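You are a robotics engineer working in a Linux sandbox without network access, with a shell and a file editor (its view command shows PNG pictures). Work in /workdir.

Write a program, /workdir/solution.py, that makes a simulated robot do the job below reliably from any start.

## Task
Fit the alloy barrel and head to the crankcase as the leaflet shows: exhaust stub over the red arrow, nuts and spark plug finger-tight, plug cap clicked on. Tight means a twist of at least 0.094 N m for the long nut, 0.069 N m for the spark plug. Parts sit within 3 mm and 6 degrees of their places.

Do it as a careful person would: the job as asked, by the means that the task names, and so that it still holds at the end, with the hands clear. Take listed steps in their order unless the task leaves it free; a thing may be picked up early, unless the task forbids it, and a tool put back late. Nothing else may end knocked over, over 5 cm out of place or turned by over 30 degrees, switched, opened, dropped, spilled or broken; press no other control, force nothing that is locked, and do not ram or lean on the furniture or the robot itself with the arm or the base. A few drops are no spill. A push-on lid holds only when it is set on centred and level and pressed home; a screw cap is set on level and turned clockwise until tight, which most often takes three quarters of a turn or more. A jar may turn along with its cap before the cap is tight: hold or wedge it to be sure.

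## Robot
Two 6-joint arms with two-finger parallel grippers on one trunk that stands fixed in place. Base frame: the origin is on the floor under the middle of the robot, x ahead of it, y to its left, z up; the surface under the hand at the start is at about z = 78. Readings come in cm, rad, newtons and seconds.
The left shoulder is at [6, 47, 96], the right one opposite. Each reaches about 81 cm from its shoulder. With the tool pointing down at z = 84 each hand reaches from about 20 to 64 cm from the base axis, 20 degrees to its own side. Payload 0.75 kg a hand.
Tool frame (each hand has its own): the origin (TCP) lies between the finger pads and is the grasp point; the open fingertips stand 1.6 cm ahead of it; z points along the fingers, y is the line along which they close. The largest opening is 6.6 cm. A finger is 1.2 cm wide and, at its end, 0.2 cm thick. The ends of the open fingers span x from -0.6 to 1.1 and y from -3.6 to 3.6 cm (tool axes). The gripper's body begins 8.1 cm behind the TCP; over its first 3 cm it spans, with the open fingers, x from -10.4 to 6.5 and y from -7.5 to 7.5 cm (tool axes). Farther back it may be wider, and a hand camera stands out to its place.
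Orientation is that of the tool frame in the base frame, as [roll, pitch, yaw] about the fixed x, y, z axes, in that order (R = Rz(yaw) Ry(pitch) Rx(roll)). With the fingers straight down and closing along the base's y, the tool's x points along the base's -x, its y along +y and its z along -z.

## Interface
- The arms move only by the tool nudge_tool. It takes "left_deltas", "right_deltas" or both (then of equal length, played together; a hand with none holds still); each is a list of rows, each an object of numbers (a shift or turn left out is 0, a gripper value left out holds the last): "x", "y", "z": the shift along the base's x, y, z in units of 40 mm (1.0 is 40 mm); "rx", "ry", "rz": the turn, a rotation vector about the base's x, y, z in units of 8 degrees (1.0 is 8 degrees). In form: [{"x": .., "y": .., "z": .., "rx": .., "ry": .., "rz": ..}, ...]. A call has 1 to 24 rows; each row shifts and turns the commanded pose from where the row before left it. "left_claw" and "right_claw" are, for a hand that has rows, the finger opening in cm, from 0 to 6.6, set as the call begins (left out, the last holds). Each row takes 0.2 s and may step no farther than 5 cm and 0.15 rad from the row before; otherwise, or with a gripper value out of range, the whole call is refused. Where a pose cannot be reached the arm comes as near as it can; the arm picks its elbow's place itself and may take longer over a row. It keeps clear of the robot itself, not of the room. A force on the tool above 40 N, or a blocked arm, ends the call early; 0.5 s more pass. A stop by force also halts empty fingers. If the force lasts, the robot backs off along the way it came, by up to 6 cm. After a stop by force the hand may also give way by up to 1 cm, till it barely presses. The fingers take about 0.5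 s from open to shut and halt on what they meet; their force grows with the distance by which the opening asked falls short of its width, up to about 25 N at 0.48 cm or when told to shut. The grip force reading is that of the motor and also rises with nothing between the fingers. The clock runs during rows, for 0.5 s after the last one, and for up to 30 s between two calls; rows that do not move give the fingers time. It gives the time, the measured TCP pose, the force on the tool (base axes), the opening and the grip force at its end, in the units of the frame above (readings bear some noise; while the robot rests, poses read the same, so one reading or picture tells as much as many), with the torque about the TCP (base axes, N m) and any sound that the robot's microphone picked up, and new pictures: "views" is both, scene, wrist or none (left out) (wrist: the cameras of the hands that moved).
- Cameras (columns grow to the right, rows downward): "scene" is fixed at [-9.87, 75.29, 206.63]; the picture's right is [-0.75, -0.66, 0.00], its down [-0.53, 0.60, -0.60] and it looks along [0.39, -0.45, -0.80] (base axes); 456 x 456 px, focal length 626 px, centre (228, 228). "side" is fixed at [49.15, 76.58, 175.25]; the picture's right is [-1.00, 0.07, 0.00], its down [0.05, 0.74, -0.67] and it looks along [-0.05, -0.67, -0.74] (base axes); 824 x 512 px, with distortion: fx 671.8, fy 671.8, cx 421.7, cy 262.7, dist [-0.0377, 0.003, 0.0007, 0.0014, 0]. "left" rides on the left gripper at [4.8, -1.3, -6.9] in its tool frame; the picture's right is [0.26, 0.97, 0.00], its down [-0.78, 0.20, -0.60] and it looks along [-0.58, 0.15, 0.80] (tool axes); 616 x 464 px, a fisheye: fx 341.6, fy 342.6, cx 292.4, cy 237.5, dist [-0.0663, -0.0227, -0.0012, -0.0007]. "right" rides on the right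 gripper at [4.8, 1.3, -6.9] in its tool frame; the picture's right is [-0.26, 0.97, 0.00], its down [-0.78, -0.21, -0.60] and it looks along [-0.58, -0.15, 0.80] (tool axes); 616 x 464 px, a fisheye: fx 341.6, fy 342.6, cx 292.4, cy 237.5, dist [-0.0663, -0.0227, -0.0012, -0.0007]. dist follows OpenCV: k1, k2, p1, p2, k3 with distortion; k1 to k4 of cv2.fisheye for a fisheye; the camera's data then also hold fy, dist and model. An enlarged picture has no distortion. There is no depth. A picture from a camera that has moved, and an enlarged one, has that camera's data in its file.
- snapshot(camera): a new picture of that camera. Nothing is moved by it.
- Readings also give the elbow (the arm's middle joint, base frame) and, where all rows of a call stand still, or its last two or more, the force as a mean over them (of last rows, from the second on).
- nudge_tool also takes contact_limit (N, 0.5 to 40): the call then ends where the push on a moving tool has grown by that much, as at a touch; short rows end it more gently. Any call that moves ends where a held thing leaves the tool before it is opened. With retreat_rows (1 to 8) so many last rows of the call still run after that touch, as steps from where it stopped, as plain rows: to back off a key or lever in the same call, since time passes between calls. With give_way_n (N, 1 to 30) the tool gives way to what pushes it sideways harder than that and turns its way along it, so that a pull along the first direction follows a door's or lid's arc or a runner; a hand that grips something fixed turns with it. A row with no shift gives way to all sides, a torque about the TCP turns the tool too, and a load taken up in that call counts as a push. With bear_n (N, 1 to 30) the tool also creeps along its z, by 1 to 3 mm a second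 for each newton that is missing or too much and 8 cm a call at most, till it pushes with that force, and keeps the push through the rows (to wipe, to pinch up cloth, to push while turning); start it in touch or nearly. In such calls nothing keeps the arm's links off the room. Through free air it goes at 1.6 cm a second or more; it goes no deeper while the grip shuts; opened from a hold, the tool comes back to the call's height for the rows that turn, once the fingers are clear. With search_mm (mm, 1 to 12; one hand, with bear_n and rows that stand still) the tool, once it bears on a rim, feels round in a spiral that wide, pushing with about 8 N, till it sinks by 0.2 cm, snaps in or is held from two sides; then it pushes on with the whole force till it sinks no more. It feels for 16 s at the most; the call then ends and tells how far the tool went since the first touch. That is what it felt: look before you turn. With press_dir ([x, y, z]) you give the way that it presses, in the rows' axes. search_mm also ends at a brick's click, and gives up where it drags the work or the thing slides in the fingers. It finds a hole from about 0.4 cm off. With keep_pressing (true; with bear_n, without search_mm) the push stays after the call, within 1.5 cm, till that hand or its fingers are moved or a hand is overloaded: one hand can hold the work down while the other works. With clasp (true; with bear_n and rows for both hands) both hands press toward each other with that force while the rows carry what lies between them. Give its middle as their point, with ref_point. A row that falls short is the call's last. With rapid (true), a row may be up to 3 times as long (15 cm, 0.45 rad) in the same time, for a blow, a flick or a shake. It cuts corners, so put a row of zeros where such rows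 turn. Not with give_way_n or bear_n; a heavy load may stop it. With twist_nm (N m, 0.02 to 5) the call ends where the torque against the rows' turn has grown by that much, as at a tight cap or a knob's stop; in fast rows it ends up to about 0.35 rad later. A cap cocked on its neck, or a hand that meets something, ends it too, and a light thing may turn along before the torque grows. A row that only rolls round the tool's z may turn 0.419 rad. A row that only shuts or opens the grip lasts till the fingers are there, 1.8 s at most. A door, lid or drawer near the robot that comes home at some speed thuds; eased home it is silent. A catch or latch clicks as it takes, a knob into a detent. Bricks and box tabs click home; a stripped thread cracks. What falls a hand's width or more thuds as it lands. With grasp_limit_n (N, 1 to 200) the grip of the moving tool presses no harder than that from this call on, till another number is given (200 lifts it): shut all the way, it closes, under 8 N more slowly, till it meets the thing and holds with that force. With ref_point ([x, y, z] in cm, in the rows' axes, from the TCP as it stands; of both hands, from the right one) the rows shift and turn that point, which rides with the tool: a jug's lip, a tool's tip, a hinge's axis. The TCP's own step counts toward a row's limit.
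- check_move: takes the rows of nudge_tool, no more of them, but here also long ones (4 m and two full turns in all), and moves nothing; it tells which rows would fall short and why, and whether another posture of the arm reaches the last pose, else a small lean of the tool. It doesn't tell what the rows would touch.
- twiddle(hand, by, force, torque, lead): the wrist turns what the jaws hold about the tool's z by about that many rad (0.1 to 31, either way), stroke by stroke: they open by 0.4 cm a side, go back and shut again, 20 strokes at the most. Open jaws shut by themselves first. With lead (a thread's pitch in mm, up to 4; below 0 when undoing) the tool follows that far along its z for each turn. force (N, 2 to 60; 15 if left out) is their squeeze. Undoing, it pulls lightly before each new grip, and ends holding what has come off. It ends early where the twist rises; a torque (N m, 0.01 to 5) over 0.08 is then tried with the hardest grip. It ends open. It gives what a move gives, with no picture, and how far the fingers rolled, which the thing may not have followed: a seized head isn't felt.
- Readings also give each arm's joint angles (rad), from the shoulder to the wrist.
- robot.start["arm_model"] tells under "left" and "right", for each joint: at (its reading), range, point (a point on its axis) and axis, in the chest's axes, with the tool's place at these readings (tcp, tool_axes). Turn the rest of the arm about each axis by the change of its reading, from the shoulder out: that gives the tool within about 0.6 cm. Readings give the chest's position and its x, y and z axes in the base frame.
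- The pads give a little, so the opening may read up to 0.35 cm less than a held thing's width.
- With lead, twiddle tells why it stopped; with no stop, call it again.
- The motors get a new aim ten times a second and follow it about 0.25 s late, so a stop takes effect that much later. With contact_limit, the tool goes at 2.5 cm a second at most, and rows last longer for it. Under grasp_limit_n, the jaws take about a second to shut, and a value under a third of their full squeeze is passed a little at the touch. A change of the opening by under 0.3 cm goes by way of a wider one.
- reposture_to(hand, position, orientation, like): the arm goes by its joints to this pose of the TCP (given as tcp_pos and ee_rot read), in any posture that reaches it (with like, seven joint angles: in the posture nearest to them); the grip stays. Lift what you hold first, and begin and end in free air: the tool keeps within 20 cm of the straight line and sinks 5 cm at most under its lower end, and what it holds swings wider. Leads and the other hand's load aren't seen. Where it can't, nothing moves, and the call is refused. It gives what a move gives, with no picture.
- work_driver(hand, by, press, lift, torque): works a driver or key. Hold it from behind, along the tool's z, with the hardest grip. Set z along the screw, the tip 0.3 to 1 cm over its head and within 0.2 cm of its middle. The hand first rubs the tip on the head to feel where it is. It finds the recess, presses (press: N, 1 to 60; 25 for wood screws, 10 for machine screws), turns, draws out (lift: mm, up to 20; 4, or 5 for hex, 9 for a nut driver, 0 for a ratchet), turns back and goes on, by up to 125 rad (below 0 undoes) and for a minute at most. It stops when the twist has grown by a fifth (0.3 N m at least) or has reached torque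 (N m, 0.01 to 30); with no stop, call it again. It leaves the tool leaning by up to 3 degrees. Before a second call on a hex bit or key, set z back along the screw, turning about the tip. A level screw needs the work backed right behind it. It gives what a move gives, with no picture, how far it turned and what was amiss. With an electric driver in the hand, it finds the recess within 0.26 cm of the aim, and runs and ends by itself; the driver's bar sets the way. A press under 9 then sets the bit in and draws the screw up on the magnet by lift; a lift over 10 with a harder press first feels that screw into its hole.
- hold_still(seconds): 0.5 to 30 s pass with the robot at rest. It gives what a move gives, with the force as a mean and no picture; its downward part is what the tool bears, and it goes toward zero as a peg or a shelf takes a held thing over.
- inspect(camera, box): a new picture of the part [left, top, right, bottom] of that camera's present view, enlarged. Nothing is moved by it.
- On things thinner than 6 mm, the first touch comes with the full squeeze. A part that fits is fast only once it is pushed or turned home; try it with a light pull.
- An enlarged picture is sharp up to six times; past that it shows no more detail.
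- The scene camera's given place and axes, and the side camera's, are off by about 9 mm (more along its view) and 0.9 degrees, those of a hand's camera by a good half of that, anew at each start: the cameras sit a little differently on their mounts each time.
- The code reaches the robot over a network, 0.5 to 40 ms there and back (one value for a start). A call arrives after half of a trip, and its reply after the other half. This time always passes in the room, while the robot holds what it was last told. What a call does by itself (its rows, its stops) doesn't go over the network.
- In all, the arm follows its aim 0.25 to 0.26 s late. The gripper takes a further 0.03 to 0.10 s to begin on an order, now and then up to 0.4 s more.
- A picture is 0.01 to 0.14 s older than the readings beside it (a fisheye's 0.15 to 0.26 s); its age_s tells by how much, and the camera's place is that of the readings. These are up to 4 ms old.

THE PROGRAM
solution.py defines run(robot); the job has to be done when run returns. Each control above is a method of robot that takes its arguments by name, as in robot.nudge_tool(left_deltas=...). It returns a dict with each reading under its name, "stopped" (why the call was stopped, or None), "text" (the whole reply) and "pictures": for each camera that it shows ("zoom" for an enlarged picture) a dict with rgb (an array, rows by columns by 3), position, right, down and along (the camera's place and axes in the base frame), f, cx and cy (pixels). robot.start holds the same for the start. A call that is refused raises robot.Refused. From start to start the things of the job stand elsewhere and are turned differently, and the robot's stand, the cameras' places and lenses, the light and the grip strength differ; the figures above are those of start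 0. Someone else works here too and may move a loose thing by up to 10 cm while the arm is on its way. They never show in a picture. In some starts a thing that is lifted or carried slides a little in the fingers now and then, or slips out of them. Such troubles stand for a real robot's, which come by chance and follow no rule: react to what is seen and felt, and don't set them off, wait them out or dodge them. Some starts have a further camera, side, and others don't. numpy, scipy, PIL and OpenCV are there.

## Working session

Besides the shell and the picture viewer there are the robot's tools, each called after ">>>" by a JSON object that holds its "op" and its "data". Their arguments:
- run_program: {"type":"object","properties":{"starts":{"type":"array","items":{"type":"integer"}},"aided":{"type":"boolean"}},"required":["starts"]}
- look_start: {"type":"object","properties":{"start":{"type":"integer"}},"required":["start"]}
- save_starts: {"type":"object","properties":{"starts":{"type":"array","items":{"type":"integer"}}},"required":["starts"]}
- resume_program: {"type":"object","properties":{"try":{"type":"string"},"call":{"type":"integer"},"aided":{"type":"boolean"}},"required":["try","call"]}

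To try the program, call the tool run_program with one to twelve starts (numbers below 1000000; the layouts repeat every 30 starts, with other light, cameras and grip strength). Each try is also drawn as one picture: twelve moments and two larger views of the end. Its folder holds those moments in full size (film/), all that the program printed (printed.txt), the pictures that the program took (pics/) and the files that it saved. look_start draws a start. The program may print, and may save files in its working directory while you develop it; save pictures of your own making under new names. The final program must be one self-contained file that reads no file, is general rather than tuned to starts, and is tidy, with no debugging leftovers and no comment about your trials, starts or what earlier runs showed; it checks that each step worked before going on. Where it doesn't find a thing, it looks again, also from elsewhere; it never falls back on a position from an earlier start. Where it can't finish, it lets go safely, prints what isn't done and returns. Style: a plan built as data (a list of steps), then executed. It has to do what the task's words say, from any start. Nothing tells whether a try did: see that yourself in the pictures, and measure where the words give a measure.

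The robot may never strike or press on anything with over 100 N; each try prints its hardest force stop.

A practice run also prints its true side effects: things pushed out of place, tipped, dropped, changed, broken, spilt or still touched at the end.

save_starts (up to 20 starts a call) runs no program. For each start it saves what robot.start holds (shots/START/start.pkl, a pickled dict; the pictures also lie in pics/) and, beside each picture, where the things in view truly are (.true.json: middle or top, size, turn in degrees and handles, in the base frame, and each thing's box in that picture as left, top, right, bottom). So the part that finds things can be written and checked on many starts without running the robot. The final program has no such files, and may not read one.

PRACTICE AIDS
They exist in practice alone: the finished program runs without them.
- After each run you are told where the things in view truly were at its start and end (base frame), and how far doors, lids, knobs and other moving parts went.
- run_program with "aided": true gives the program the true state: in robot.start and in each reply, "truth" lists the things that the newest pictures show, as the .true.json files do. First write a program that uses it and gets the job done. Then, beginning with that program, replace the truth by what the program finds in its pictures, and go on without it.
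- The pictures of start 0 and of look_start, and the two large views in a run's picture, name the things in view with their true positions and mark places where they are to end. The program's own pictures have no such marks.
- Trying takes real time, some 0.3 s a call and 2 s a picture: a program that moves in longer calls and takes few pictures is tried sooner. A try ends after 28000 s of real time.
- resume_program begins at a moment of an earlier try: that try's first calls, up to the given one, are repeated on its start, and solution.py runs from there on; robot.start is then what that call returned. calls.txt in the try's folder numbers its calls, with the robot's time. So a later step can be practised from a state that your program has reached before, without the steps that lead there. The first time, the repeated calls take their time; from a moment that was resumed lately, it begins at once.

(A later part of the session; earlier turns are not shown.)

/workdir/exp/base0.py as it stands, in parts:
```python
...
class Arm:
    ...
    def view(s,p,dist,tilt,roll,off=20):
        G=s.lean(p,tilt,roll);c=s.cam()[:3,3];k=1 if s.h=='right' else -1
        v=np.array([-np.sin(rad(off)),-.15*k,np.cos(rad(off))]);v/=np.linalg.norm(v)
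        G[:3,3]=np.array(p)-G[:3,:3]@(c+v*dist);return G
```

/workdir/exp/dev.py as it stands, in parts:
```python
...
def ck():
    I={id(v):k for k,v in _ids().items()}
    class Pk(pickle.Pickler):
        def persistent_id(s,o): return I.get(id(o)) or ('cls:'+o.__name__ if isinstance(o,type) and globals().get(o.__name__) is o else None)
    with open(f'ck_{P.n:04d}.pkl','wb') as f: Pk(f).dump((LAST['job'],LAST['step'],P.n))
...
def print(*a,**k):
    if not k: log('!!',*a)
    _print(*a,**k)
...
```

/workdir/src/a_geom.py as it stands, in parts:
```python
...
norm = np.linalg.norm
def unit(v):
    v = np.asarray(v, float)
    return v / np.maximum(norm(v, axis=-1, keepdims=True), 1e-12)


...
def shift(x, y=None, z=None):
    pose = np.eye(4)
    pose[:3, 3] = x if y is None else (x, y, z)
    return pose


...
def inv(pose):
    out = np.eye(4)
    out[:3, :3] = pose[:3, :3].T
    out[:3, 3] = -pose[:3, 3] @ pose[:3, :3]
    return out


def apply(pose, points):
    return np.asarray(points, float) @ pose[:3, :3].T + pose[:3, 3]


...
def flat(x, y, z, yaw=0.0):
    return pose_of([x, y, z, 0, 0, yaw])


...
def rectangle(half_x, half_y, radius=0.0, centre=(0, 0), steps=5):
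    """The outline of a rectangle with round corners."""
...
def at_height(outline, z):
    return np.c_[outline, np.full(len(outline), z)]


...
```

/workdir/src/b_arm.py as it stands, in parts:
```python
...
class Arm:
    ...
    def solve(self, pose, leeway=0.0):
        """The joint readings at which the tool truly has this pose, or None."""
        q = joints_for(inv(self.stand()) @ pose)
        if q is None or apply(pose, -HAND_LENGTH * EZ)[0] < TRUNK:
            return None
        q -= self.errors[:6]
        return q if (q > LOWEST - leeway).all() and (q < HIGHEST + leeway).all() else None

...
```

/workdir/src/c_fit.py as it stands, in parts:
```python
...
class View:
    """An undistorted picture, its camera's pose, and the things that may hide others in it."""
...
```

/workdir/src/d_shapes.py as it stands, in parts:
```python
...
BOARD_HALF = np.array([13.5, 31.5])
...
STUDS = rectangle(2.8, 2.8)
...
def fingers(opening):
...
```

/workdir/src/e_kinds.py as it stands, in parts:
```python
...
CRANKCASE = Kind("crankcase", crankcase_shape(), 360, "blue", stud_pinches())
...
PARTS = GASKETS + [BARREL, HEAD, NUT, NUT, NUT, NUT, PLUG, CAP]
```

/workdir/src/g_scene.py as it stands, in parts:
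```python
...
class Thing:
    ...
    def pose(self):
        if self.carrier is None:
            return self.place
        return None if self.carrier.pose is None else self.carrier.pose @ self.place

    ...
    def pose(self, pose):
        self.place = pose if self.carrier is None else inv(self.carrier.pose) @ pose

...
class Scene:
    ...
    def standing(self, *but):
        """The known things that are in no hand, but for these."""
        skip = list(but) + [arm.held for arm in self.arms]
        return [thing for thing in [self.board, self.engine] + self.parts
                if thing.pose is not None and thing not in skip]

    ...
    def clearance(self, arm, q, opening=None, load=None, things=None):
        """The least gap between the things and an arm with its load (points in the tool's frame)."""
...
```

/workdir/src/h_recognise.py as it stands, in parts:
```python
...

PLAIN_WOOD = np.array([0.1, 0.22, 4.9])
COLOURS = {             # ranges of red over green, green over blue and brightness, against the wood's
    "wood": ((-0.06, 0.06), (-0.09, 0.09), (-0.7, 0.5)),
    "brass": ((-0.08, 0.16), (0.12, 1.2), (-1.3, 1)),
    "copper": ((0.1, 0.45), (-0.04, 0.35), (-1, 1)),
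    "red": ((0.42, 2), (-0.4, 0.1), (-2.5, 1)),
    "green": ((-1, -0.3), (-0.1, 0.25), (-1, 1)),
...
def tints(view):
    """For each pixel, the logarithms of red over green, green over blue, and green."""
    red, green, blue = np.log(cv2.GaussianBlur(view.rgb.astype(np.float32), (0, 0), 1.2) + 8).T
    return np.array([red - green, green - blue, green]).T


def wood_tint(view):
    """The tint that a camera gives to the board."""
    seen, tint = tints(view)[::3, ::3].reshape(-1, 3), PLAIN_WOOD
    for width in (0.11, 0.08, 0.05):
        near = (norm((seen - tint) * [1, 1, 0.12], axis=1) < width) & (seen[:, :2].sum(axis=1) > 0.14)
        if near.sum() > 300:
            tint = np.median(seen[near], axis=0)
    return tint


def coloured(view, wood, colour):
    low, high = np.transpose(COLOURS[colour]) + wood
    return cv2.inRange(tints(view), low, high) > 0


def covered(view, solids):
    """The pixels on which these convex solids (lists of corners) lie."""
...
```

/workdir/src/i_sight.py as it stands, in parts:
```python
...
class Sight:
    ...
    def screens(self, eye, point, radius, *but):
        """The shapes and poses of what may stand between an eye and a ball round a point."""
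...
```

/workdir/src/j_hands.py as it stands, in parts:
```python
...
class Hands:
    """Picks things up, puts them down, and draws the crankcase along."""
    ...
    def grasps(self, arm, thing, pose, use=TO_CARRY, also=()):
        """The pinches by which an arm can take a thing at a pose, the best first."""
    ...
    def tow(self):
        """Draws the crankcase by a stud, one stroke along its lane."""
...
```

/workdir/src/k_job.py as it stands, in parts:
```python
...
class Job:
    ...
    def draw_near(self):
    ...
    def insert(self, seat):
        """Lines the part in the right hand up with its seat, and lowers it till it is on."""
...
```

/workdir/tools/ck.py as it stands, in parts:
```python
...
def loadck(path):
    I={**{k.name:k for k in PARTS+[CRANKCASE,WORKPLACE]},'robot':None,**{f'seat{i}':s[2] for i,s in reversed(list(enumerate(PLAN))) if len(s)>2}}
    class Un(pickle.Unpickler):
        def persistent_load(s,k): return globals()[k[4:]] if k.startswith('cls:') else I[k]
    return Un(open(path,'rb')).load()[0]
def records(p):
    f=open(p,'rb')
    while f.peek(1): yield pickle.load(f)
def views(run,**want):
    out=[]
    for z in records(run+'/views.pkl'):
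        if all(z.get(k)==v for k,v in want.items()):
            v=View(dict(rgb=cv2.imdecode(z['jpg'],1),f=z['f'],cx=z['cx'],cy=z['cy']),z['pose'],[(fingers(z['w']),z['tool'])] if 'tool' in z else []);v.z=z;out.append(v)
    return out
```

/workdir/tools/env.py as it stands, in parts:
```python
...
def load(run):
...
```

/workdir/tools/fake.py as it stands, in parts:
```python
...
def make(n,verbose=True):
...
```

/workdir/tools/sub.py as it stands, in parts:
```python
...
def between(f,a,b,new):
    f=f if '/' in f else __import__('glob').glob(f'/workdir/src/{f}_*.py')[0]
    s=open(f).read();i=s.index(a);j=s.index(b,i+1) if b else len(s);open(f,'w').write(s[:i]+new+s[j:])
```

View /tmp/m.png

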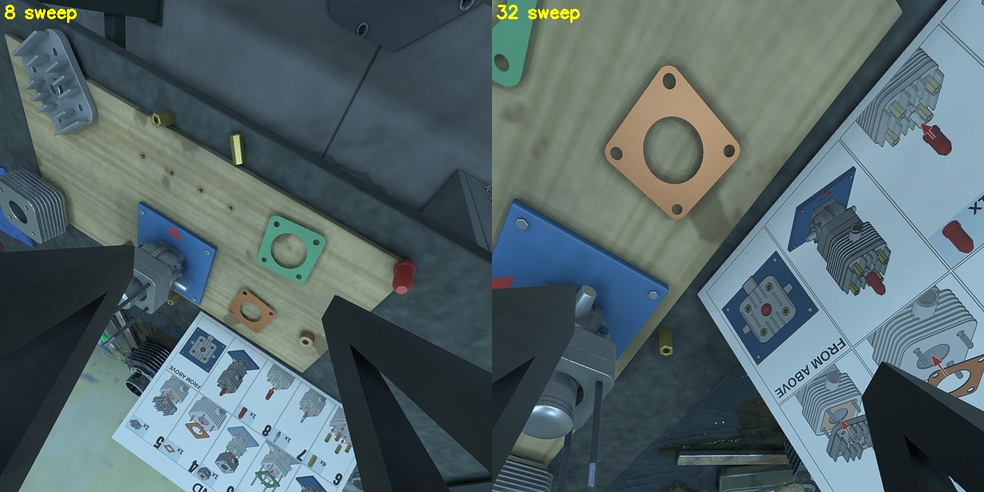

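```bash
cd /workdir && export OMP_NUM_THREADS=1 OPENBLAS_NUM_THREADS=1; cat tools/ck.py tools/env.py; grep -n "class View" -A48 src/c_fit.py; ls runs | sed 's/_start.*//' | uniq -c | tr '\n' ' '; grep -c sweep runs/046_start460/log.txt; grep -E "examine . alloy" runs/046_start460/log.txt | head -12 | cut -c1-170;  grep -E "examine . alloy" runs/046_start460/log.txt | wc -l
```

```text
exec(open('/workdir/tools/env.py').read())
def loadck(path):
    I={**{k.name:k for k in PARTS+[CRANKCASE,WORKPLACE]},'robot':None,**{f'seat{i}':s[2] for i,s in reversed(list(enumerate(PLAN))) if len(s)>2}}
    class Un(pickle.Unpickler):
        def persistent_load(s,k): return globals()[k[4:]] if k.startswith('cls:') else I[k]
    return Un(open(path,'rb')).load()[0]
def records(p):
    f=open(p,'rb')
    while f.peek(1): yield pickle.load(f)
def views(run,**want):
    out=[]
    for z in records(run+'/views.pkl'):
        if all(z.get(k)==v for k,v in want.items()):
            v=View(dict(rgb=cv2.imdecode(z['jpg'],1),f=z['f'],cx=z['cx'],cy=z['cy']),z['pose'],[(fingers(z['w']),z['tool'])] if 'tool' in z else []);v.z=z;out.append(v)
    return out
import sys,pickle,glob,json,time
for _f in sorted(glob.glob('/workdir/src/*.py')): exec(compile(open(_f).read(),_f,'exec'))
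np.set_printoptions(suppress=True,linewidth=190,precision=2)
def campose(z): return frame(z['position'],z['along'],z['right'])
def draw(view,items,img=None,col=(255,0,255)):
    img=view.rgb.copy() if img is None else img
    for sh,po in items:
        _,px,n=view.outline(sh,po)
        for p in px: cv2.circle(img,tuple(np.round(p*16).astype(int)),16,col,-1,cv2.LINE_AA,4)
    return img
def save(ims,name='m',cols=3,scale=1):
    ims=[cv2.resize(i,(int(616*scale),int(616*scale)),interpolation=cv2.INTER_AREA) for i in ims]
    cols=min(cols,len(ims))
    while len(ims)%cols: ims.append(0*ims[0])
    cv2.imwrite(f'/workdir/pics/{name}.png',np.vstack([np.hstack(ims[i:i+cols]) for i in range(0,len(ims),cols)])[...,::-1])
def plot(panels,name='p',W=1400,H=150):
    out=[]
    for title,curves in panels:
        im=np.full((H,W,3),255,np.uint8);xs=np.concatenate([c[0] for c in curves]);ys=np.concatenate([c[1] for c in curves])
        x0,x1,y0,y1=xs.min(),xs.max(),ys.min(),ys.max()+1e-9
        for (x,y),col in zip(curves,[(200,0,0),(0,0,220),(0,150,0),(0,0,0)]):
            P=np.c_[(np.array(x)-x0)/(x1-x0)*(W-20)+10,H-8-(np.array(y)-y0)/(y1-y0)*(H-16)].astype(np.int32)
            cv2.polylines(im,[P],False,col,1,cv2.LINE_AA)
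            for p in P: cv2.circle(im,tuple(map(int,p)),2,col,-1)
        cv2.putText(im,f'{title} [{y0:.2f},{y1:.2f}]',(5,14),0,.45,(0,0,0),1);im[-1]=128;out.append(im)
    cv2.imwrite(f'/workdir/pics/{name}.png',np.vstack(out))
import inspect as _i
from scipy.spatial import cKDTree
def bundle(fn,groups,fixed=(),iters=8,sig0=4,**init):
    """groups: list of [views,pose,prior]; fn(view,**par)"""
    par={k:v.default for k,v in list(_i.signature(fn).parameters.items())[1:]};par.update(init)
    names=[k for k in par if k not in fixed];n=len(names);means=[g[1].copy() for g in groups];N=n+6*len(groups)
    for it in range(iters):
        sig=max(.9,sig0*.7**it);H=np.zeros((N,N));H[:n,:n]=30*np.eye(n);g0=np.zeros(N);rows=[]
        for i,(views,po,prior) in enumerate(groups):
            sl=slice(n+6*i,n+6*i+6);H[sl,sl]=prior;g0[sl]=-prior@six_of(inv(means[i])@po)
            for v in views:
                pts,px,nr=v.outline(fn(v,**par),po)
                if len(pts)<5: continue
                J=np.zeros((len(pts),N));J[:,sl]=edge_rates(v,po,pts,nr)
                for j,k in enumerate(names):
                    p2,px2,_=v.outline(fn(v,**{**par,k:par[k]+1e-6}),po)
                    if len(p2)!=len(pts):
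                        d,ix=cKDTree(p2).query(pts);px2=np.where(d[:,None]<1e-4,px2[ix],px)
                    J[:,j]=((px2-px)*nr).sum(1)/1e-6
                o,s=v.edges_near(px,nr,int(2.5*sig+2));rows.append((J,o,s))
        J,o,s=map(np.concatenate,zip(*rows));x=np.zeros(N)
        for _ in range(8):
            m=s*np.exp(-.5*((o-(J@x)[:,None])/sig)**2);m/=m.sum(1,keepdims=True)+.1
            A=J.T@(J*m.sum(1,keepdims=True))/sig**2+H;x=np.linalg.solve(A,J.T@(m*o).sum(1)/sig**2+g0)
        for j,k in enumerate(names): par[k]+=x[j]
        for i,g in enumerate(groups): g[1]=g[1]@pose_of(x[n+6*i:n+6*i+6])
    sd=np.sqrt(np.diag(np.linalg.inv(A)))
    print(fn.__name__,', '.join(f'{k}={par[k]:.3f}'+(f'(±{sd[j]:.2f})' if sd[j]>.015 else '') for j,k in enumerate(names)),'match',m.sum(1).mean().round(2))
    return par,np.array([six_of(inv(a)@g[1]) for a,g in zip(means,groups)])*[1,1,1,57.3,57.3,57.3]
RUNS=['/workdir/runs/010_start121']+sorted(glob.glob('/workdir/runs/011_start*'))
def load(run):
    D=pickle.load(open(run+'/log.pkl','rb'));A={}
    for side,(sh,mount,err) in D['arms'].items():
        a=Arm.__new__(Arm);a.side=side;a.outward=1 if side=='left' else -1;a.shoulder,a.mount,a.errors=sh,mount,err;A[side]=a
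    D['A']=A
    T={t['name']:t for t in D['truth']};n=[k for k in D['marks'] if not T[k].get('tilt')]
    P=np.array([D['marks'][k][0][:2,3] for k in n]);Q=np.array([T[k]['centre'][:2] for k in n]);p,q=P-P.mean(0),Q-Q.mean(0)
    yaw=np.arctan2((p[:,0]*q[:,1]-p[:,1]*q[:,0]).sum(),(p*q).sum());D['G']=flat(*Q.mean(0),0,yaw)@shift(*-P.mean(0),0)
    return D
def viewof(D,z,true=True):
    a=D['A'][z['hand']];T=(D['G'] if true else np.eye(4))@a.tool(z['q']);return View(z,T@a.eye(),[(fingers(z['w']),T)])
3:class View:
4-    """An undistorted picture, its camera's pose, and the things that may hide others in it."""
5-
6-    def __init__(self, picture, pose, screens=()):
7-        self.rgb = picture["rgb"]
8-        self.f = picture["f"]
9-        self.centre = np.array([picture["cx"], picture["cy"]]) - 0.5
10-        self.size = np.array(self.rgb.shape[1::-1])
11-        self.pose = pose
12-        self.screens = list(screens)
13-        self.tones = cv2.GaussianBlur(100 * np.log(self.rgb.astype(np.float32) + 40), (0, 0), 0.9)
14-        self._slopes = {}
15-
16-    def project(self, points):
17-        local = apply(inv(self.pose), points)
18-        return local[..., :2] / np.maximum(local[..., 2:], 0.1) * self.f + self.centre
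19-
20-    def rays(self, pixels):
21-        return unit(at_height((np.atleast_2d(pixels) - self.centre) / self.f, 1)) @ self.pose[:3, :3].T
22-
23-    def on_level(self, pixels, z):
24-        """Where the rays through these pixels meet the level z."""
25-        rays, eye = self.rays(pixels), self.pose[:3, 3]
26-        return eye + rays * (z - eye[2]) / np.minimum(rays[:, 2:], -0.02)
27-
28-    def shows(self, points, screens=()):
29-        pixels = self.project(points)
30-        shown = ((pixels > 3) & (pixels < self.size - 4)).all(axis=1)
31-        for shape, pose in self.screens + list(screens):
32-            if shown.any():
33-                back = inv(pose)
34-                shown[shown] = ~shape.hides(apply(back, points[shown]),
35-                                            apply(back, self.pose[:3, 3]), grow=0.06)
36-        return shown
37-
38-    def outline(self, shape, pose, screens=()):
39-        """The shape's visible edge points (own frame), their pixels and the edges' normals."""
40-        points, tangents = shape.outline(apply(inv(pose), self.pose[:3, 3]))
41-        shown = self.shows(apply(pose, points), screens)
42-        points, tangents = points[shown], tangents[shown]
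43-        pixels = self.project(apply(pose, points))
44-        along = unit(self.project(apply(pose, points + 0.01 * tangents)) - pixels)
45-        return points, pixels, along[:, ::-1] * [-1, 1]
46-
47-    def sample(self, image, pixels):
48-        return cv2.remap(image, pixels.astype(np.float32), None, cv2.INTER_LINEAR,
49-                         borderMode=cv2.BORDER_REPLICATE)
50-
51-    def edges_near(self, pixels, normals, reach):
      1 003       1 004       1 005       3 006       3 007       1 008       3 009       2 010      11 011       2 012       3 013       1 014       1 015       1 016       1 017       1 018       1 019       1 020       1 021       1 022       1 023       1 024       1 025       1 026       1 027       1 028       1 029       1 030       1 031       1 032       1 033      10 034       1 035       1 036      10 037       1 038       1 039       1 040      12 041       1 042       1 043       1 044      12 045      12 046 491
0
```

```bash
cd /workdir && export OMP_NUM_THREADS=1 OPENBLAS_NUM_THREADS=1; cat > exp/c1.py <<'E'
exec(open('/workdir/tools/ck.py').read())
KN={k.name:k for k in PARTS+[CRANKCASE]}
D={}
for run in sorted(glob.glob('/workdir/runs/0[34][4715 6]_*')):
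    if run.split('/')[-1][:3] not in('034','037','041','045','046'): continue
    ns=0
    for z in records(run+'/views.pkl'):
        if 'tool' not in z: continue
        side='L' if (inv(z['tool'])@z['pose'])[1,3]<0 else 'R'
        d=D.setdefault((run[-3:],side),dict(wood=[],est=[],kinds={},fing=[],over=[],table=[]))
        sweep=z['tag']=='sweep'
        if sweep:
            if len(d['wood'])>10 or ns>60: continue
            ns+=1
        else:
            try: m=float([w for w in z['tag'].split() if w[0] in '01-'][0])
            except: continue
            if m<.75 or z.get('held') or z['fit'][0][2,3]>83 or len(d['kinds'].get(z['kind'],[]))>5: continue
        v=View(dict(rgb=cv2.imdecode(z['jpg'],1),f=z['f'],cx=z['cx'],cy=z['cy']),z['pose'],[(fingers(z['w']),z['tool'])]);T=tints(v)
        F=covered(v,[apply(z['tool'],s) for s in fingers(z['w']).solids]);Fd=cv2.dilate(F.astype('u1'),np.ones((21,21)))>0
        if 'wood' in z: d['est'].append(z['wood'])
        if sweep:
            if not d['over']: d['over']=[v.rgb]
            b=[t for t in z['truth'] if 'board' in t['name']]
            B=z['board'] if z.get('board') is not None else flat(*b[0]['centre'][:2],79.2,0) if b else None
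            if B is not None:
                M=covered(v,[apply(B,at_height(rectangle(*BOARD_HALF-2),0))])&~Fd
                if M.mean()>.1: d['wood'].append(np.median(T[M&(T[...,:2].sum(2)>np.percentile(T[M][:,:2].sum(1),25))],axis=0))
                M=covered(v,[apply(B,at_height(rectangle(1.5,30,centre=(-16,0)),-1.2))])&~Fd
                if M.mean()>.01: d['table'].append(np.median(T[M],axis=0))
            if F.mean()>.03: d['fing'].append(np.median(T[F],axis=0))
        else:
            K=KN[z['kind']];M=covered(v,[apply(z['fit'][0],s) for s in (K.shape.solids[:1] if K is CRANKCASE else K.shape.solids)])&~Fd
            if M.sum()>100: d['kinds'].setdefault(z['kind'],[]).append(T[M][np.random.randint(M.sum(),size=400)])
pickle.dump(D,open('/tmp/col.pkl','wb'))
E
time python3 exp/c1.py; cat > exp/c2.py <<'E'
exec(open('/workdir/tools/env.py').read())
D=pickle.load(open('/tmp/col.pkl','rb'));W=[]
for k,d in D.items():
    if not d['wood']: continue
    w=np.median(d['wood'],0);e=d['est'][-1] if d['est'] else w*0;f=np.median(d['fing'],0) if d['fing'] else w*np.nan;t=np.median(d['table'],0) if d['table'] else w*np.nan
    b=np.median(np.concatenate(d['kinds']['alloy barrel']),0) if 'alloy barrel' in d['kinds'] else w*np.nan
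    W.append(np.r_[w,f-w,t-w,b-w])
    if norm((w-e)[:2])>.03 or norm((w-PLAIN_WOOD)[:2])>.12 or k[0] in('460','472'): print(k,'wood',w,'est',e,d['est'][0],'fing',f-w,'table',t-w,'barrel',b-w)
W=np.array(W);print(len(W));print(np.nanmean(W,0));print(np.nanstd(W,0).round(3).tolist());print(np.nanmin(W,0));print(np.nanmax(W,0))
E
python3 exp/c2.py
```

```text
('460', 'L') wood [0.08 0.24 4.91] est [0.07 0.24 4.98] [0.07 0.24 4.96] fing [-0.13 -0.22 -1.1 ] table [-0.16 -0.21 -0.58] barrel [nan nan nan]
('460', 'R') wood [0.16 0.32 4.92] est [0.03 0.26 5.06] [0.16 0.32 4.9 ] fing [-0.11 -0.21 -1.09] table [-0.14 -0.21 -0.59] barrel [nan nan nan]
('469', 'L') wood [-0.09  0.13  4.95] est [0.1  0.22 4.9 ] [0.1  0.22 4.9 ] fing [-0.14 -0.22 -1.04] table [-0.17 -0.21 -0.58] barrel [nan nan nan]
('472', 'L') wood [0.07 0.25 4.93] est [0.07 0.25 4.93] [0.07 0.25 4.98] fing [-0.12 -0.23 -1.18] table [-0.15 -0.22 -0.61] barrel [nan nan nan]
('472', 'R') wood [0.1  0.25 4.9 ] est [0.1  0.24 4.95] [0.1  0.25 4.85] fing [-0.12 -0.22 -1.07] table [-0.15 -0.22 -0.57] barrel [-0.14 -0.23 -0.25]
('474', 'L') wood [-0.02  0.18  5.06] est [0.1  0.22 4.9 ] [0.1  0.22 4.9 ] fing [-0.14 -0.22 -1.04] table [-0.16 -0.22 -0.62] barrel [nan nan nan]
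108
[ 0.08  0.23  4.92 -0.13 -0.22 -1.09 -0.15 -0.21 -0.59 -0.14 -0.23 -0.15]
[0.03500000014901161, 0.032999999821186066, 0.09000000357627869, 0.008999999612569809, 0.009999999776482582, 0.06499999761581421, 0.006000000052154064, 0.006000000052154064, 0.041999999433755875, 0.004000000189989805, 0.014000000432133675, 0.11400000005960464]
[-0.09  0.13  4.73 -0.15 -0.24 -1.26 -0.17 -0.23 -0.89 -0.15 -0.26 -0.32]
[ 0.19  0.32  5.18 -0.1  -0.19 -0.89 -0.14 -0.19 -0.47 -0.13 -0.2   0.23]
real	1m2.725s
user	0m58.919s
sys	0m3.403s
```

```bash
cd /workdir && export OMP_NUM_THREADS=1 OPENBLAS_NUM_THREADS=1; python3 - <<'E'
import sys;sys.path.insert(0,'tools');from sub import *
sub('h','''PLAIN_WOOD = np.array([0.1, 0.22, 4.9])
''','''FINGER_GREY = np.array([-0.13, -0.22, -1.09])       # the fingers' tint, against the wood's
''')
between('h','def wood_tint','def coloured','''def wood_tint(view):
    """The tint that a camera gives to the board; the grey fingers show what colour cast it has."""
    (shape, tool), seen = view.screens[0], tints(view)
    tint = np.median(seen[covered(view, [apply(tool, solid) for solid in shape.solids])], axis=0) - FINGER_GREY
    near = norm((seen - tint) * [1, 1, 0.1], axis=2) < 0.05
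    return np.median(seen[near], axis=0) if near.mean() > 0.01 else tint


''')
E
cat > exp/c3.py <<'E'
exec(open('/workdir/tools/ck.py').read())
D=pickle.load(open('/tmp/col.pkl','rb'));R=[]
for run in sorted(glob.glob('/workdir/runs/0[34]*_*')):
    if run.split('/')[-1][:3] not in('034','037','041','045','046'): continue
    for z in records(run+'/views.pkl'):
        if z['tag']!='sweep' or z['f']>560: continue
        side='L' if (inv(z['tool'])@z['pose'])[1,3]<0 else 'R';d=D[run[-3:],side]
        if not d['wood']: continue
        v=View(dict(rgb=cv2.imdecode(z['jpg'],1),f=z['f'],cx=z['cx'],cy=z['cy']),z['pose'],[(fingers(z['w']),z['tool'])])
        R.append(np.r_[wood_tint(v)-np.median(d['wood'],0),covered(v,[apply(z['tool'],s) for s in fingers(z['w']).solids]).mean(),z['f'],z['w']])
R=np.array(R);np.set_printoptions(precision=3);print(len(R),R.mean(0),R.std(0),R.min(0),R.max(0),sep='\n')
for K in set(PARTS+[CRANKCASE]):
    S=[]
    for k,d in D.items():
        if d['wood']:
            for T in d['kinds'].get(K.name,[]):
                lo,hi=np.transpose(COLOURS[K.colour])+np.median(d['wood'],0);S.append(((T>lo)&(T<hi)).all(1).mean())
    print(K.name,len(S),np.percentile(S,[0,2,10,50]))
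E
python3 exp/c3.py
```

```text
1750
[ -0.     -0.001   0.      0.132 486.038   4.965]
[ 0.007  0.011  0.067  0.056 57.709  1.941]
[ -0.028  -0.05   -0.526   0.06  333.7     0.17 ]
[  0.087   0.101   0.349   0.368 560.      6.64 ]
crankcase 330 [0.255 0.354 0.417 0.525]
alloy barrel 223 [0.532 0.676 0.811 0.9  ]
long nut 412 [0.105 0.63  0.748 0.89 ]
plug cap 139 [0.135 0.864 0.887 0.932]
copper head gasket 395 [0.41  0.654 0.927 0.953]
cylinder head 199 [0.765 0.902 0.96  0.985]
spark plug 127 [0.453 0.564 0.678 0.833]
base gasket 538 [0.85  0.876 0.895 0.917]
```

```bash
cd /workdir && grep -n "PICK\|RELEASE\|!!\|crankcase m" runs/046_start451/log.txt | sed -n '/PICK right crank/,$p' | sed -E 's/Setback in .*: the right arm was//; s/; the commanded.*//' | cut -c1-185 | head -40
```

```text
89:[231 340s]  PICK right crankcase [56.01 -4.64 89.12] y11.5 t0.2 lean 30 use 1 cost -1.0
90:[235 346s]    refit r crankcase m0.88 n357  d [-0.01 -0.06 -0.04] [-0.2  0.1  0.1] [56.   -4.7  89.08] y11.5 t0.3 | true [55.9, -4.4, 89.2] y12.0 t0 z[79.2, 99.3] 
94:[251 366s]  RELEASE crankcase [55.76 -7.49 88.66] y11.2 t0.1 w 0.0 F [2.1 2.1 0.2]
95:[255 371s]    refit r crankcase m0.91 n439  d [1.08 1.99 0.4 ] [ -0.1   0.3 -16.6] [55.86 -5.03 89.08] y10.5 t0.3 | true [55.7, -4.7, 89.2] y11.0 t0 z[79.2, 99.3] 
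96:[255 371s] !!  stopped in row 4 (right hand): the held thing left the tool
98:[261 377s]    refit r crankcase m0.92 n519  d [-0.01  0.05 -0.03] [ 0.1  0.2 -0. ] [55.85 -4.98 89.13] y10.5 t0.2 | true [55.7, -4.7, 89.2] y11.0 t0 z[79.2, 99.3] 
99:[261 377s]  PICK right crankcase [55.85 -4.98 89.16] y10.5 t0.0 lean 30 use 1 cost -1.0
100:[264 380s]    refit r crankcase m0.90 n365  d [ 0.   -0.05 -0.08] [-0.1  0.2  0.1] [55.85 -5.03 89.08] y10.5 t0.3 | true [55.7, -4.7, 89.2] y11.0 t0 z[79.2, 99.3] 
104:[279 397s]  RELEASE crankcase [55.4  -7.6  88.96] y10.5 t0.3 w 0.0 F [-3.1 -2.8  0.1]
105:[284 403s]    refit r crankcase m0.91 n447  d [1.24 1.61 0.12] [ -0.2   0.3 -18. ] [55.59 -5.48 89.07] y9.5 t0.3 | true [55.5, -5.2, 89.2] y10.0 t0 z[79.2, 99.3] 
106:[284 403s] !!  stopped in row 2 (right hand): the held thing left the tool
108:[290 410s]    refit r crankcase m0.84 n519  d [ 0.04  0.06 -0.08] [ 0.1  0.1 -0. ] [55.63 -5.42 89.08] y9.4 t0.2 | true [55.5, -5.2, 89.2] y10.0 t0 z[79.2, 99.3] 
109:[290 410s]  PICK right crankcase [55.63 -5.42 89.16] y9.4 t0.0 lean 30 use 1 cost -1.0
110:[293 414s]    refit r crankcase m0.92 n374  d [-0.03 -0.04 -0.08] [-0.1  0.2  0. ] [55.6  -5.46 89.08] y9.4 t0.3 | true [55.5, -5.2, 89.2] y10.0 t0 z[79.2, 99.3] 
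114:[309 432s]  RELEASE crankcase [55.48 -8.41 88.93] y9.1 t0.2 w 0.0 F [-3.3 -1.7 -0.5]
115:[313 437s]    refit r crankcase m0.91 n440  d [0.95 1.94 0.16] [ -0.1   0.3 -18.4] [55.34 -5.91 89.09] y8.5 t0.3 | true [55.2, -5.6, 89.2] y9.0 t0 z[79.2, 99.3] 
116:[313 437s] !!  stopped in row 1 (right hand): the held thing left the tool
118:[319 444s]    refit r crankcase m0.89 n494  d [-0.02  0.04 -0.15] [0.  0.3 0. ] [55.31 -5.87 89.01] y8.5 t0.3 | true [55.2, -5.6, 89.2] y9.0 t0 z[79.2, 99.3] 
119:[319 444s]  PICK right crankcase [55.31 -5.87 89.16] y8.5 t0.0 lean 30 use 1 cost -1.0
120:[322 447s]    refit r crankcase m0.91 n366  d [ 0.03 -0.03 -0.1 ] [-0.1  0.3  0. ] [55.35 -5.9  89.06] y8.6 t0.3 | true [55.2, -5.6, 89.2] y9.0 t0 z[79.2, 99.3] 
124:[337 465s]  RELEASE crankcase [54.93 -8.65 89.08] y8.4 t0.2 w 0.02 F [-2.2 -1.9 -1.2]
125:[343 472s]    refit r crankcase m0.92 n449  d [1.27 1.68 0.  ] [ -0.2   0.3 -19.3] [55.06 -6.39 89.09] y7.7 t0.3 | true [55.0, -6.1, 89.2] y8.0 t0 z[79.2, 99.3] 
126:[343 472s] !!  stopped in row 5 (right hand): the held thing left the tool
128:[349 478s]    refit r crankcase m0.89 n485  d [ 0.04  0.05 -0.09] [0.  0.3 0. ] [55.1  -6.34 89.07] y7.7 t0.3 | true [55.0, -6.1, 89.2] y8.0 t0 z[79.2, 99.3] 
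129:[349 478s]  PICK right crankcase [55.1  -6.34 89.16] y7.7 t0.0 lean 30 use 1 cost -1.0
130:[352 481s]    refit r crankcase m0.92 n371  d [-0.04 -0.04 -0.11] [-0.2  0.3  0. ] [55.06 -6.39 89.05] y7.7 t0.3 | true [55.0, -6.1, 89.2] y8.0 t0 z[79.2, 99.3] 
134:[368 501s]  RELEASE crankcase [54.48 -9.74 88.73] y8.2 t0.3 w 0.01 F [-5.  -3.9 -0.5]
135:[372 506s]    refit r crankcase m0.91 n452  d [1.46 2.24 0.34] [ -0.1   0.3 -20.5] [54.76 -6.88 89.09] y7.0 t0.3 | true [54.6, -6.6, 89.2] y7.0 t0 z[79.2, 99.3] 
136:[372 506s] !!  stopped in row 5 (right hand): the held thing left the tool
138:[378 512s]    refit r crankcase m0.95 n558  d [-0.05  0.04 -0.07] [-0.   0.3  0. ] [54.71 -6.85 89.09] y7.0 t0.3 | true [54.6, -6.6, 89.2] y7.0 t0 z[79.2, 99.3] 
139:[378 512s]  PICK right crankcase [54.71 -6.85 89.16] y7.0 t0.0 lean 30 use 1 cost -1.0
140:[381 516s]    refit r crankcase m0.91 n372  d [ 0.04  0.02 -0.09] [-0.1  0.3  0. ] [54.75 -6.83 89.07] y7.1 t0.3 | true [54.6, -6.6, 89.2] y7.0 t0 z[79.2, 99.3] 
144:[397 534s]  RELEASE crankcase [54.6  -9.85 88.84] y6.6 t0.2 w 0.02 F [-2.  -1.2  0.1]
145:[401 539s]    refit r crankcase m0.91 n449  d [1.11 2.01 0.23] [ -0.1   0.3 -19.8] [54.49 -7.19 89.09] y6.9 t0.3 | true [54.4, -6.9, 89.2] y7.0 t0 z[79.2, 99.3] 
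146:[401 539s] !!  stopped in row 1 (right hand): the held thing left the tool
148:[407 545s]    refit r crankcase m0.96 n498  d [-0.03  0.05 -0.04] [-0.   0.3 -0. ] [54.46 -7.14 89.12] y6.9 t0.3 | true [54.4, -6.9, 89.2] y7.0 t0 z[79.2, 99.3] 
149:[407 545s]  PICK right crankcase [54.46 -7.14 89.16] y6.9 t0.0 lean 30 use 1 cost -1.0
150:[410 548s]    refit r crankcase m0.90 n365  d [ 0.03 -0.04 -0.08] [-0.1  0.3 -0. ] [54.5  -7.17 89.08] y6.9 t0.3 | true [54.4, -6.9, 89.2] y7.0 t0 z[79.2, 99.3] 
154:[429 569s]  RELEASE crankcase [ 54.25 -11.29  88.84] y7.4 t0.3 w 0.01 F [-3.2 -2.6 -0.9]
155:[433 574s]    refit r crankcase m0.27 n133 BAD d [-0.23  1.59 -0.61] [ 1.8 -2.1 -7. ] [52.78 -9.06 88.23] y20.8 t2.7 | true [53.9, -7.5, 89.2] y7.0 t0 z[79.2, 99.3] 
```

```bash
cd /workdir && export OMP_NUM_THREADS=1 OPENBLAS_NUM_THREADS=1; sed -n '91,93p' runs/046_start451/log.txt | cut -c1-200; sed -n '244,251p' runs/046_start451/calls.txt | cut -c1-420; for d in runs/04[56]_*; do echo -n "${d: -3}: "; grep "RELEASE crank" $d/log.txt | sed -E 's/.* w ([0-9.-]+) F.*/\1/' | tr '\n' ' '; echo; done | tr '\n' ';'; cat > exp/q9.py <<'E'
exec(open('/workdir/tools/ck.py').read())
job=loadck('/workdir/runs/046_start451/ck_0231.pkl');H=job.hands;sc=job.scene
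def stroke(s,pinch,stud,track,swing):
    T=sc.engine.pose@pinch.pose;print(T.round(2),stud,track[:3],swing)
Hands.stroke=stroke;H.tow()
E
python3 exp/q9.py
```

```text
[238 349s]    settle True 2 [ 0.02 -0.01  0.08] [-0.2 -0.  -0. ]
[248 361s]    sink left 0.01 moved [-0.05  0.07 -8.76] [ 0.2  0.2 -0.1] F [1.9 1.9 4. ]
[251 366s]   nudge_tool {} stopped in row 4 (right hand): the held thing left the tool; the commanded pose is now the measured one
244 357.0 s nudge_tool
245 358.4 s nudge_tool
246 359.5 s nudge_tool
247 360.7 s nudge_tool
248 361.4 s nudge_tool
249 362.7 s nudge_tool
250 363.9 s nudge_tool
251 365.6 s nudge_tool
420: 0.54 0.52 0.54 ;422: 0.55 0.0 0.52 ;424: 0.5 0.55 0.5 ;426: 0.55 0.55 0.55 ;428: 0.52 0.52 0.54 0.53 ;429: 0.54 0.51 0.51 ;431: 0.54 0.53 ;436: 0.51 0.52 0.55 ;446: 0.52 0.52 0.52 0.5 ;447: 0.56 0.53 0.53 0.53 ;448: 0.52 0.54 ;449: 0.53 0.52 0.55 ;451: 0.0 0.0 0.0 0.02 0.01 0.02 0.01 0.0 ;455: 0.53 0.55 ;457: 0.5 0.53 ;460: ;464: 0.53 0.52 0.54 ;465: 0.55 0.51 0.53 ;467: 0.54 0.53 ;468: 0.54 0.5 ;469: ;472: 0.57 ;473: 0.51 0.53 0.53 ;474: 0.57 0.51 ;[[-0.65 -0.66  0.37 53.81]
 [-0.57  0.75  0.33 -7.96]
 [-0.5   0.   -0.87 92.39]
 [ 0.    0.    0.    1.  ]] [-2.8  -2.8  10.75] [[-0.2  -0.98  0.  ]
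 [-0.38 -1.96  0.  ]
 [-0.55 -2.95  0.  ]] 0.2769027393637081
```

```bash
cd /workdir && export OMP_NUM_THREADS=1 OPENBLAS_NUM_THREADS=1; cat > exp/q9.py <<'E'
import sys;A=sys.argv[1:];sys.argv=sys.argv[:1]
exec(open('/workdir/tools/fake.py').read())
_stroke=Hands.stroke;OUT=[]
def stroke(s,pinch,stud,track,swing):
    sc,arm,E=s.scene,s.right,s.scene.engine
    def mis(p): return abs(np.cross((E.pose@p.pose)[:3,1],unit(track[-1]))[2])
    best={}
    for p in s.grasps(arm,E,E.pose):
        k=int(np.argmin(norm(STUDS-p.pose[:2,3],axis=1)));lead=unit(E.pose[:2,:2]@STUDS[k])@unit(track[-1])[:2]
        if lead<0 or mis(p)>=best.get(k,(9,))[0]: continue
        path=[arm.solve(shift(w)@E.pose@p.pose) for w in track]
        if all(q is not None and sc.clearance(arm,q,things=sc.standing(E))>.5 for q in path): best[k]=(mis(p),lead,norm(STUDS[k]-stud[:2])<1)
    OUT.append(f'[{len(track)}cm {math.degrees(math.atan2(track[-1][1],track[-1][0])):.0f} {mis(pinch):.2f}:'+' '.join(f'{m:.2f}'+('*' if o else f'/{l:.1f}') for m,l,o in best.values())+']');_stroke(s,pinch,stud,track,swing)
Hands.stroke=stroke
for n in map(int,A):
    robot,job=make(n);OUT.clear();job.hands.draw_near();print(n,*OUT,flush=True)
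E
(python3 exp/q9.py $(seq 0 2 28) > /tmp/f0.txt 2>&1 & python3 exp/q9.py $(seq 1 2 29) > /tmp/f1.txt 2>&1; wait); cat /tmp/f0.txt /tmp/f1.txt | sort -n
```

```text
0 [9cm -93 0.55:0.06* 0.98/0.7] [9cm -101 0.91:0.36*] [8cm -151 0.70:0.01/0.7 0.01*]
1 [9cm -97 0.75:0.07*] [9cm -139 0.96:0.22* 0.29/0.5] [5cm -133 0.99:0.39* 0.12/0.1]
2 [9cm -94 0.61:0.13* 0.99/0.6] [9cm -128 1.00:0.49* 0.01/0.3] [4cm -175 0.81:0.10* 0.10/0.8]
3 [9cm -94 0.76:0.07* 0.98/0.7] [9cm -97 0.88:0.28*] [9cm -141 0.91:0.10* 0.16/0.6] [2cm -158 0.85:0.04* 0.04/0.5]
4 [9cm -98 0.78:0.11*] [9cm -136 0.97:0.52* 0.47/0.5] [8cm -144 1.00:0.18* 0.08/0.3]
5 [9cm -84 0.63:0.10* 0.94/0.8] [7cm -97 0.92:0.38* 0.80/0.1]
6 [9cm -103 0.80:0.11* 0.99/0.6] [9cm -162 0.88:0.04* 0.68/0.7] [6cm -174 0.87:0.01* 0.49/0.5]
7 [9cm -89 0.70:0.02* 0.96/0.7] [9cm -97 0.90:0.33* 0.83/0.2]
8 [9cm -94 0.76:0.07* 0.98/0.7] [9cm -97 0.88:0.28*] [9cm -141 0.91:0.10* 0.16/0.6] [2cm -158 0.85:0.04* 0.04/0.5]
9 [9cm -109 0.86:0.25* 0.96/0.7] [9cm -105 0.92:0.12* 0.93/0.4] [8cm -99 0.87:0.26* 0.71/0.3]
10 [9cm -89 0.70:0.01* 0.96/0.7] [9cm -98 0.91:0.35* 0.94/0.2] [3cm -180 1.00:0.29* 0.03/0.2]
11 [9cm -86 0.65:0.08* 0.94/0.8] [9cm -94 0.89:0.31* 0.84/0.2]
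12 [9cm -89 0.70:0.01* 0.96/0.7] [9cm -98 0.91:0.35* 0.94/0.2] [3cm -180 1.00:0.29* 0.03/0.2]
13 [9cm -94 0.76:0.07* 0.98/0.7] [9cm -97 0.88:0.28*] [9cm -141 0.91:0.10* 0.16/0.6] [2cm -158 0.85:0.04* 0.04/0.5]
14 [9cm -133 0.98:0.55* 0.83/0.7] [9cm -129 0.93:0.16* 0.78/0.4] [7cm -132 1.00:0.42* 0.34/0.1]
15 [9cm -94 0.81:0.17*] [9cm -101 1.00:0.49*] [8cm -136 0.83:0.07/0.6 0.19*]
16 [9cm -93 0.75:0.06* 0.98/0.7] [9cm -95 0.87:0.26* 0.96/0.3] [9cm -146 0.86:0.01* 0.01/0.7]
17 [9cm -89 0.70:0.02* 0.96/0.7] [9cm -97 0.90:0.33* 0.83/0.2]
18 [9cm -89 0.70:0.02* 0.96/0.7] [9cm -97 0.90:0.33* 0.83/0.2]
19 [9cm -93 0.75:0.06* 0.98/0.7] [9cm -101 0.91:0.36* 0.93/0.2] [8cm -151 0.86:0.01* 0.01/0.7]
20 [9cm -93 0.75:0.06* 0.98/0.7] [9cm -101 0.91:0.36* 0.93/0.2] [8cm -151 0.86:0.01* 0.01/0.7]
21 [9cm -94 0.76:0.07* 0.98/0.7] [9cm -97 0.88:0.28*] [9cm -141 0.91:0.10* 0.16/0.6] [2cm -158 0.85:0.04* 0.04/0.5]
22 [9cm -86 0.67:0.05* 0.89/0.7] [3cm -94 0.89:0.30* 0.67/0.2]
23 [9cm -94 0.76:0.07* 0.98/0.7] [9cm -97 0.88:0.28*] [9cm -141 0.91:0.10* 0.16/0.6] [2cm -158 0.85:0.04* 0.04/0.5]
24 [9cm -153 1.00:0.53/0.5 0.88*] [6cm -172 0.91:0.09* 0.17/0.4]
25 [9cm -93 0.55:0.06* 0.98/0.7] [9cm -101 0.91:0.36*] [8cm -151 0.70:0.01/0.7 0.01*]
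26 [9cm -114 0.85:0.69/0.2 0.69*] [9cm -155 0.93:0.40* 0.78/0.6] [9cm -160 0.94:0.18* 0.57/0.3] [3cm -167 1.00:0.26* 0.01/0.3]
27 [9cm -95 0.77:0.09*] [9cm -98 0.88:0.29*] [9cm -139 0.93:0.10/0.6 0.41*] [4cm -152 0.89:0.05* 0.05/0.5]
28 [9cm -89 0.49:0.02* 0.96/0.7] [9cm -93 0.97:0.27* 0.96/0.3] [2cm 175 1.00:0.43* 0.08/0.1]
29 [9cm -89 0.70:0.02* 0.96/0.7] [9cm -97 0.90:0.33* 0.83/0.2]
```

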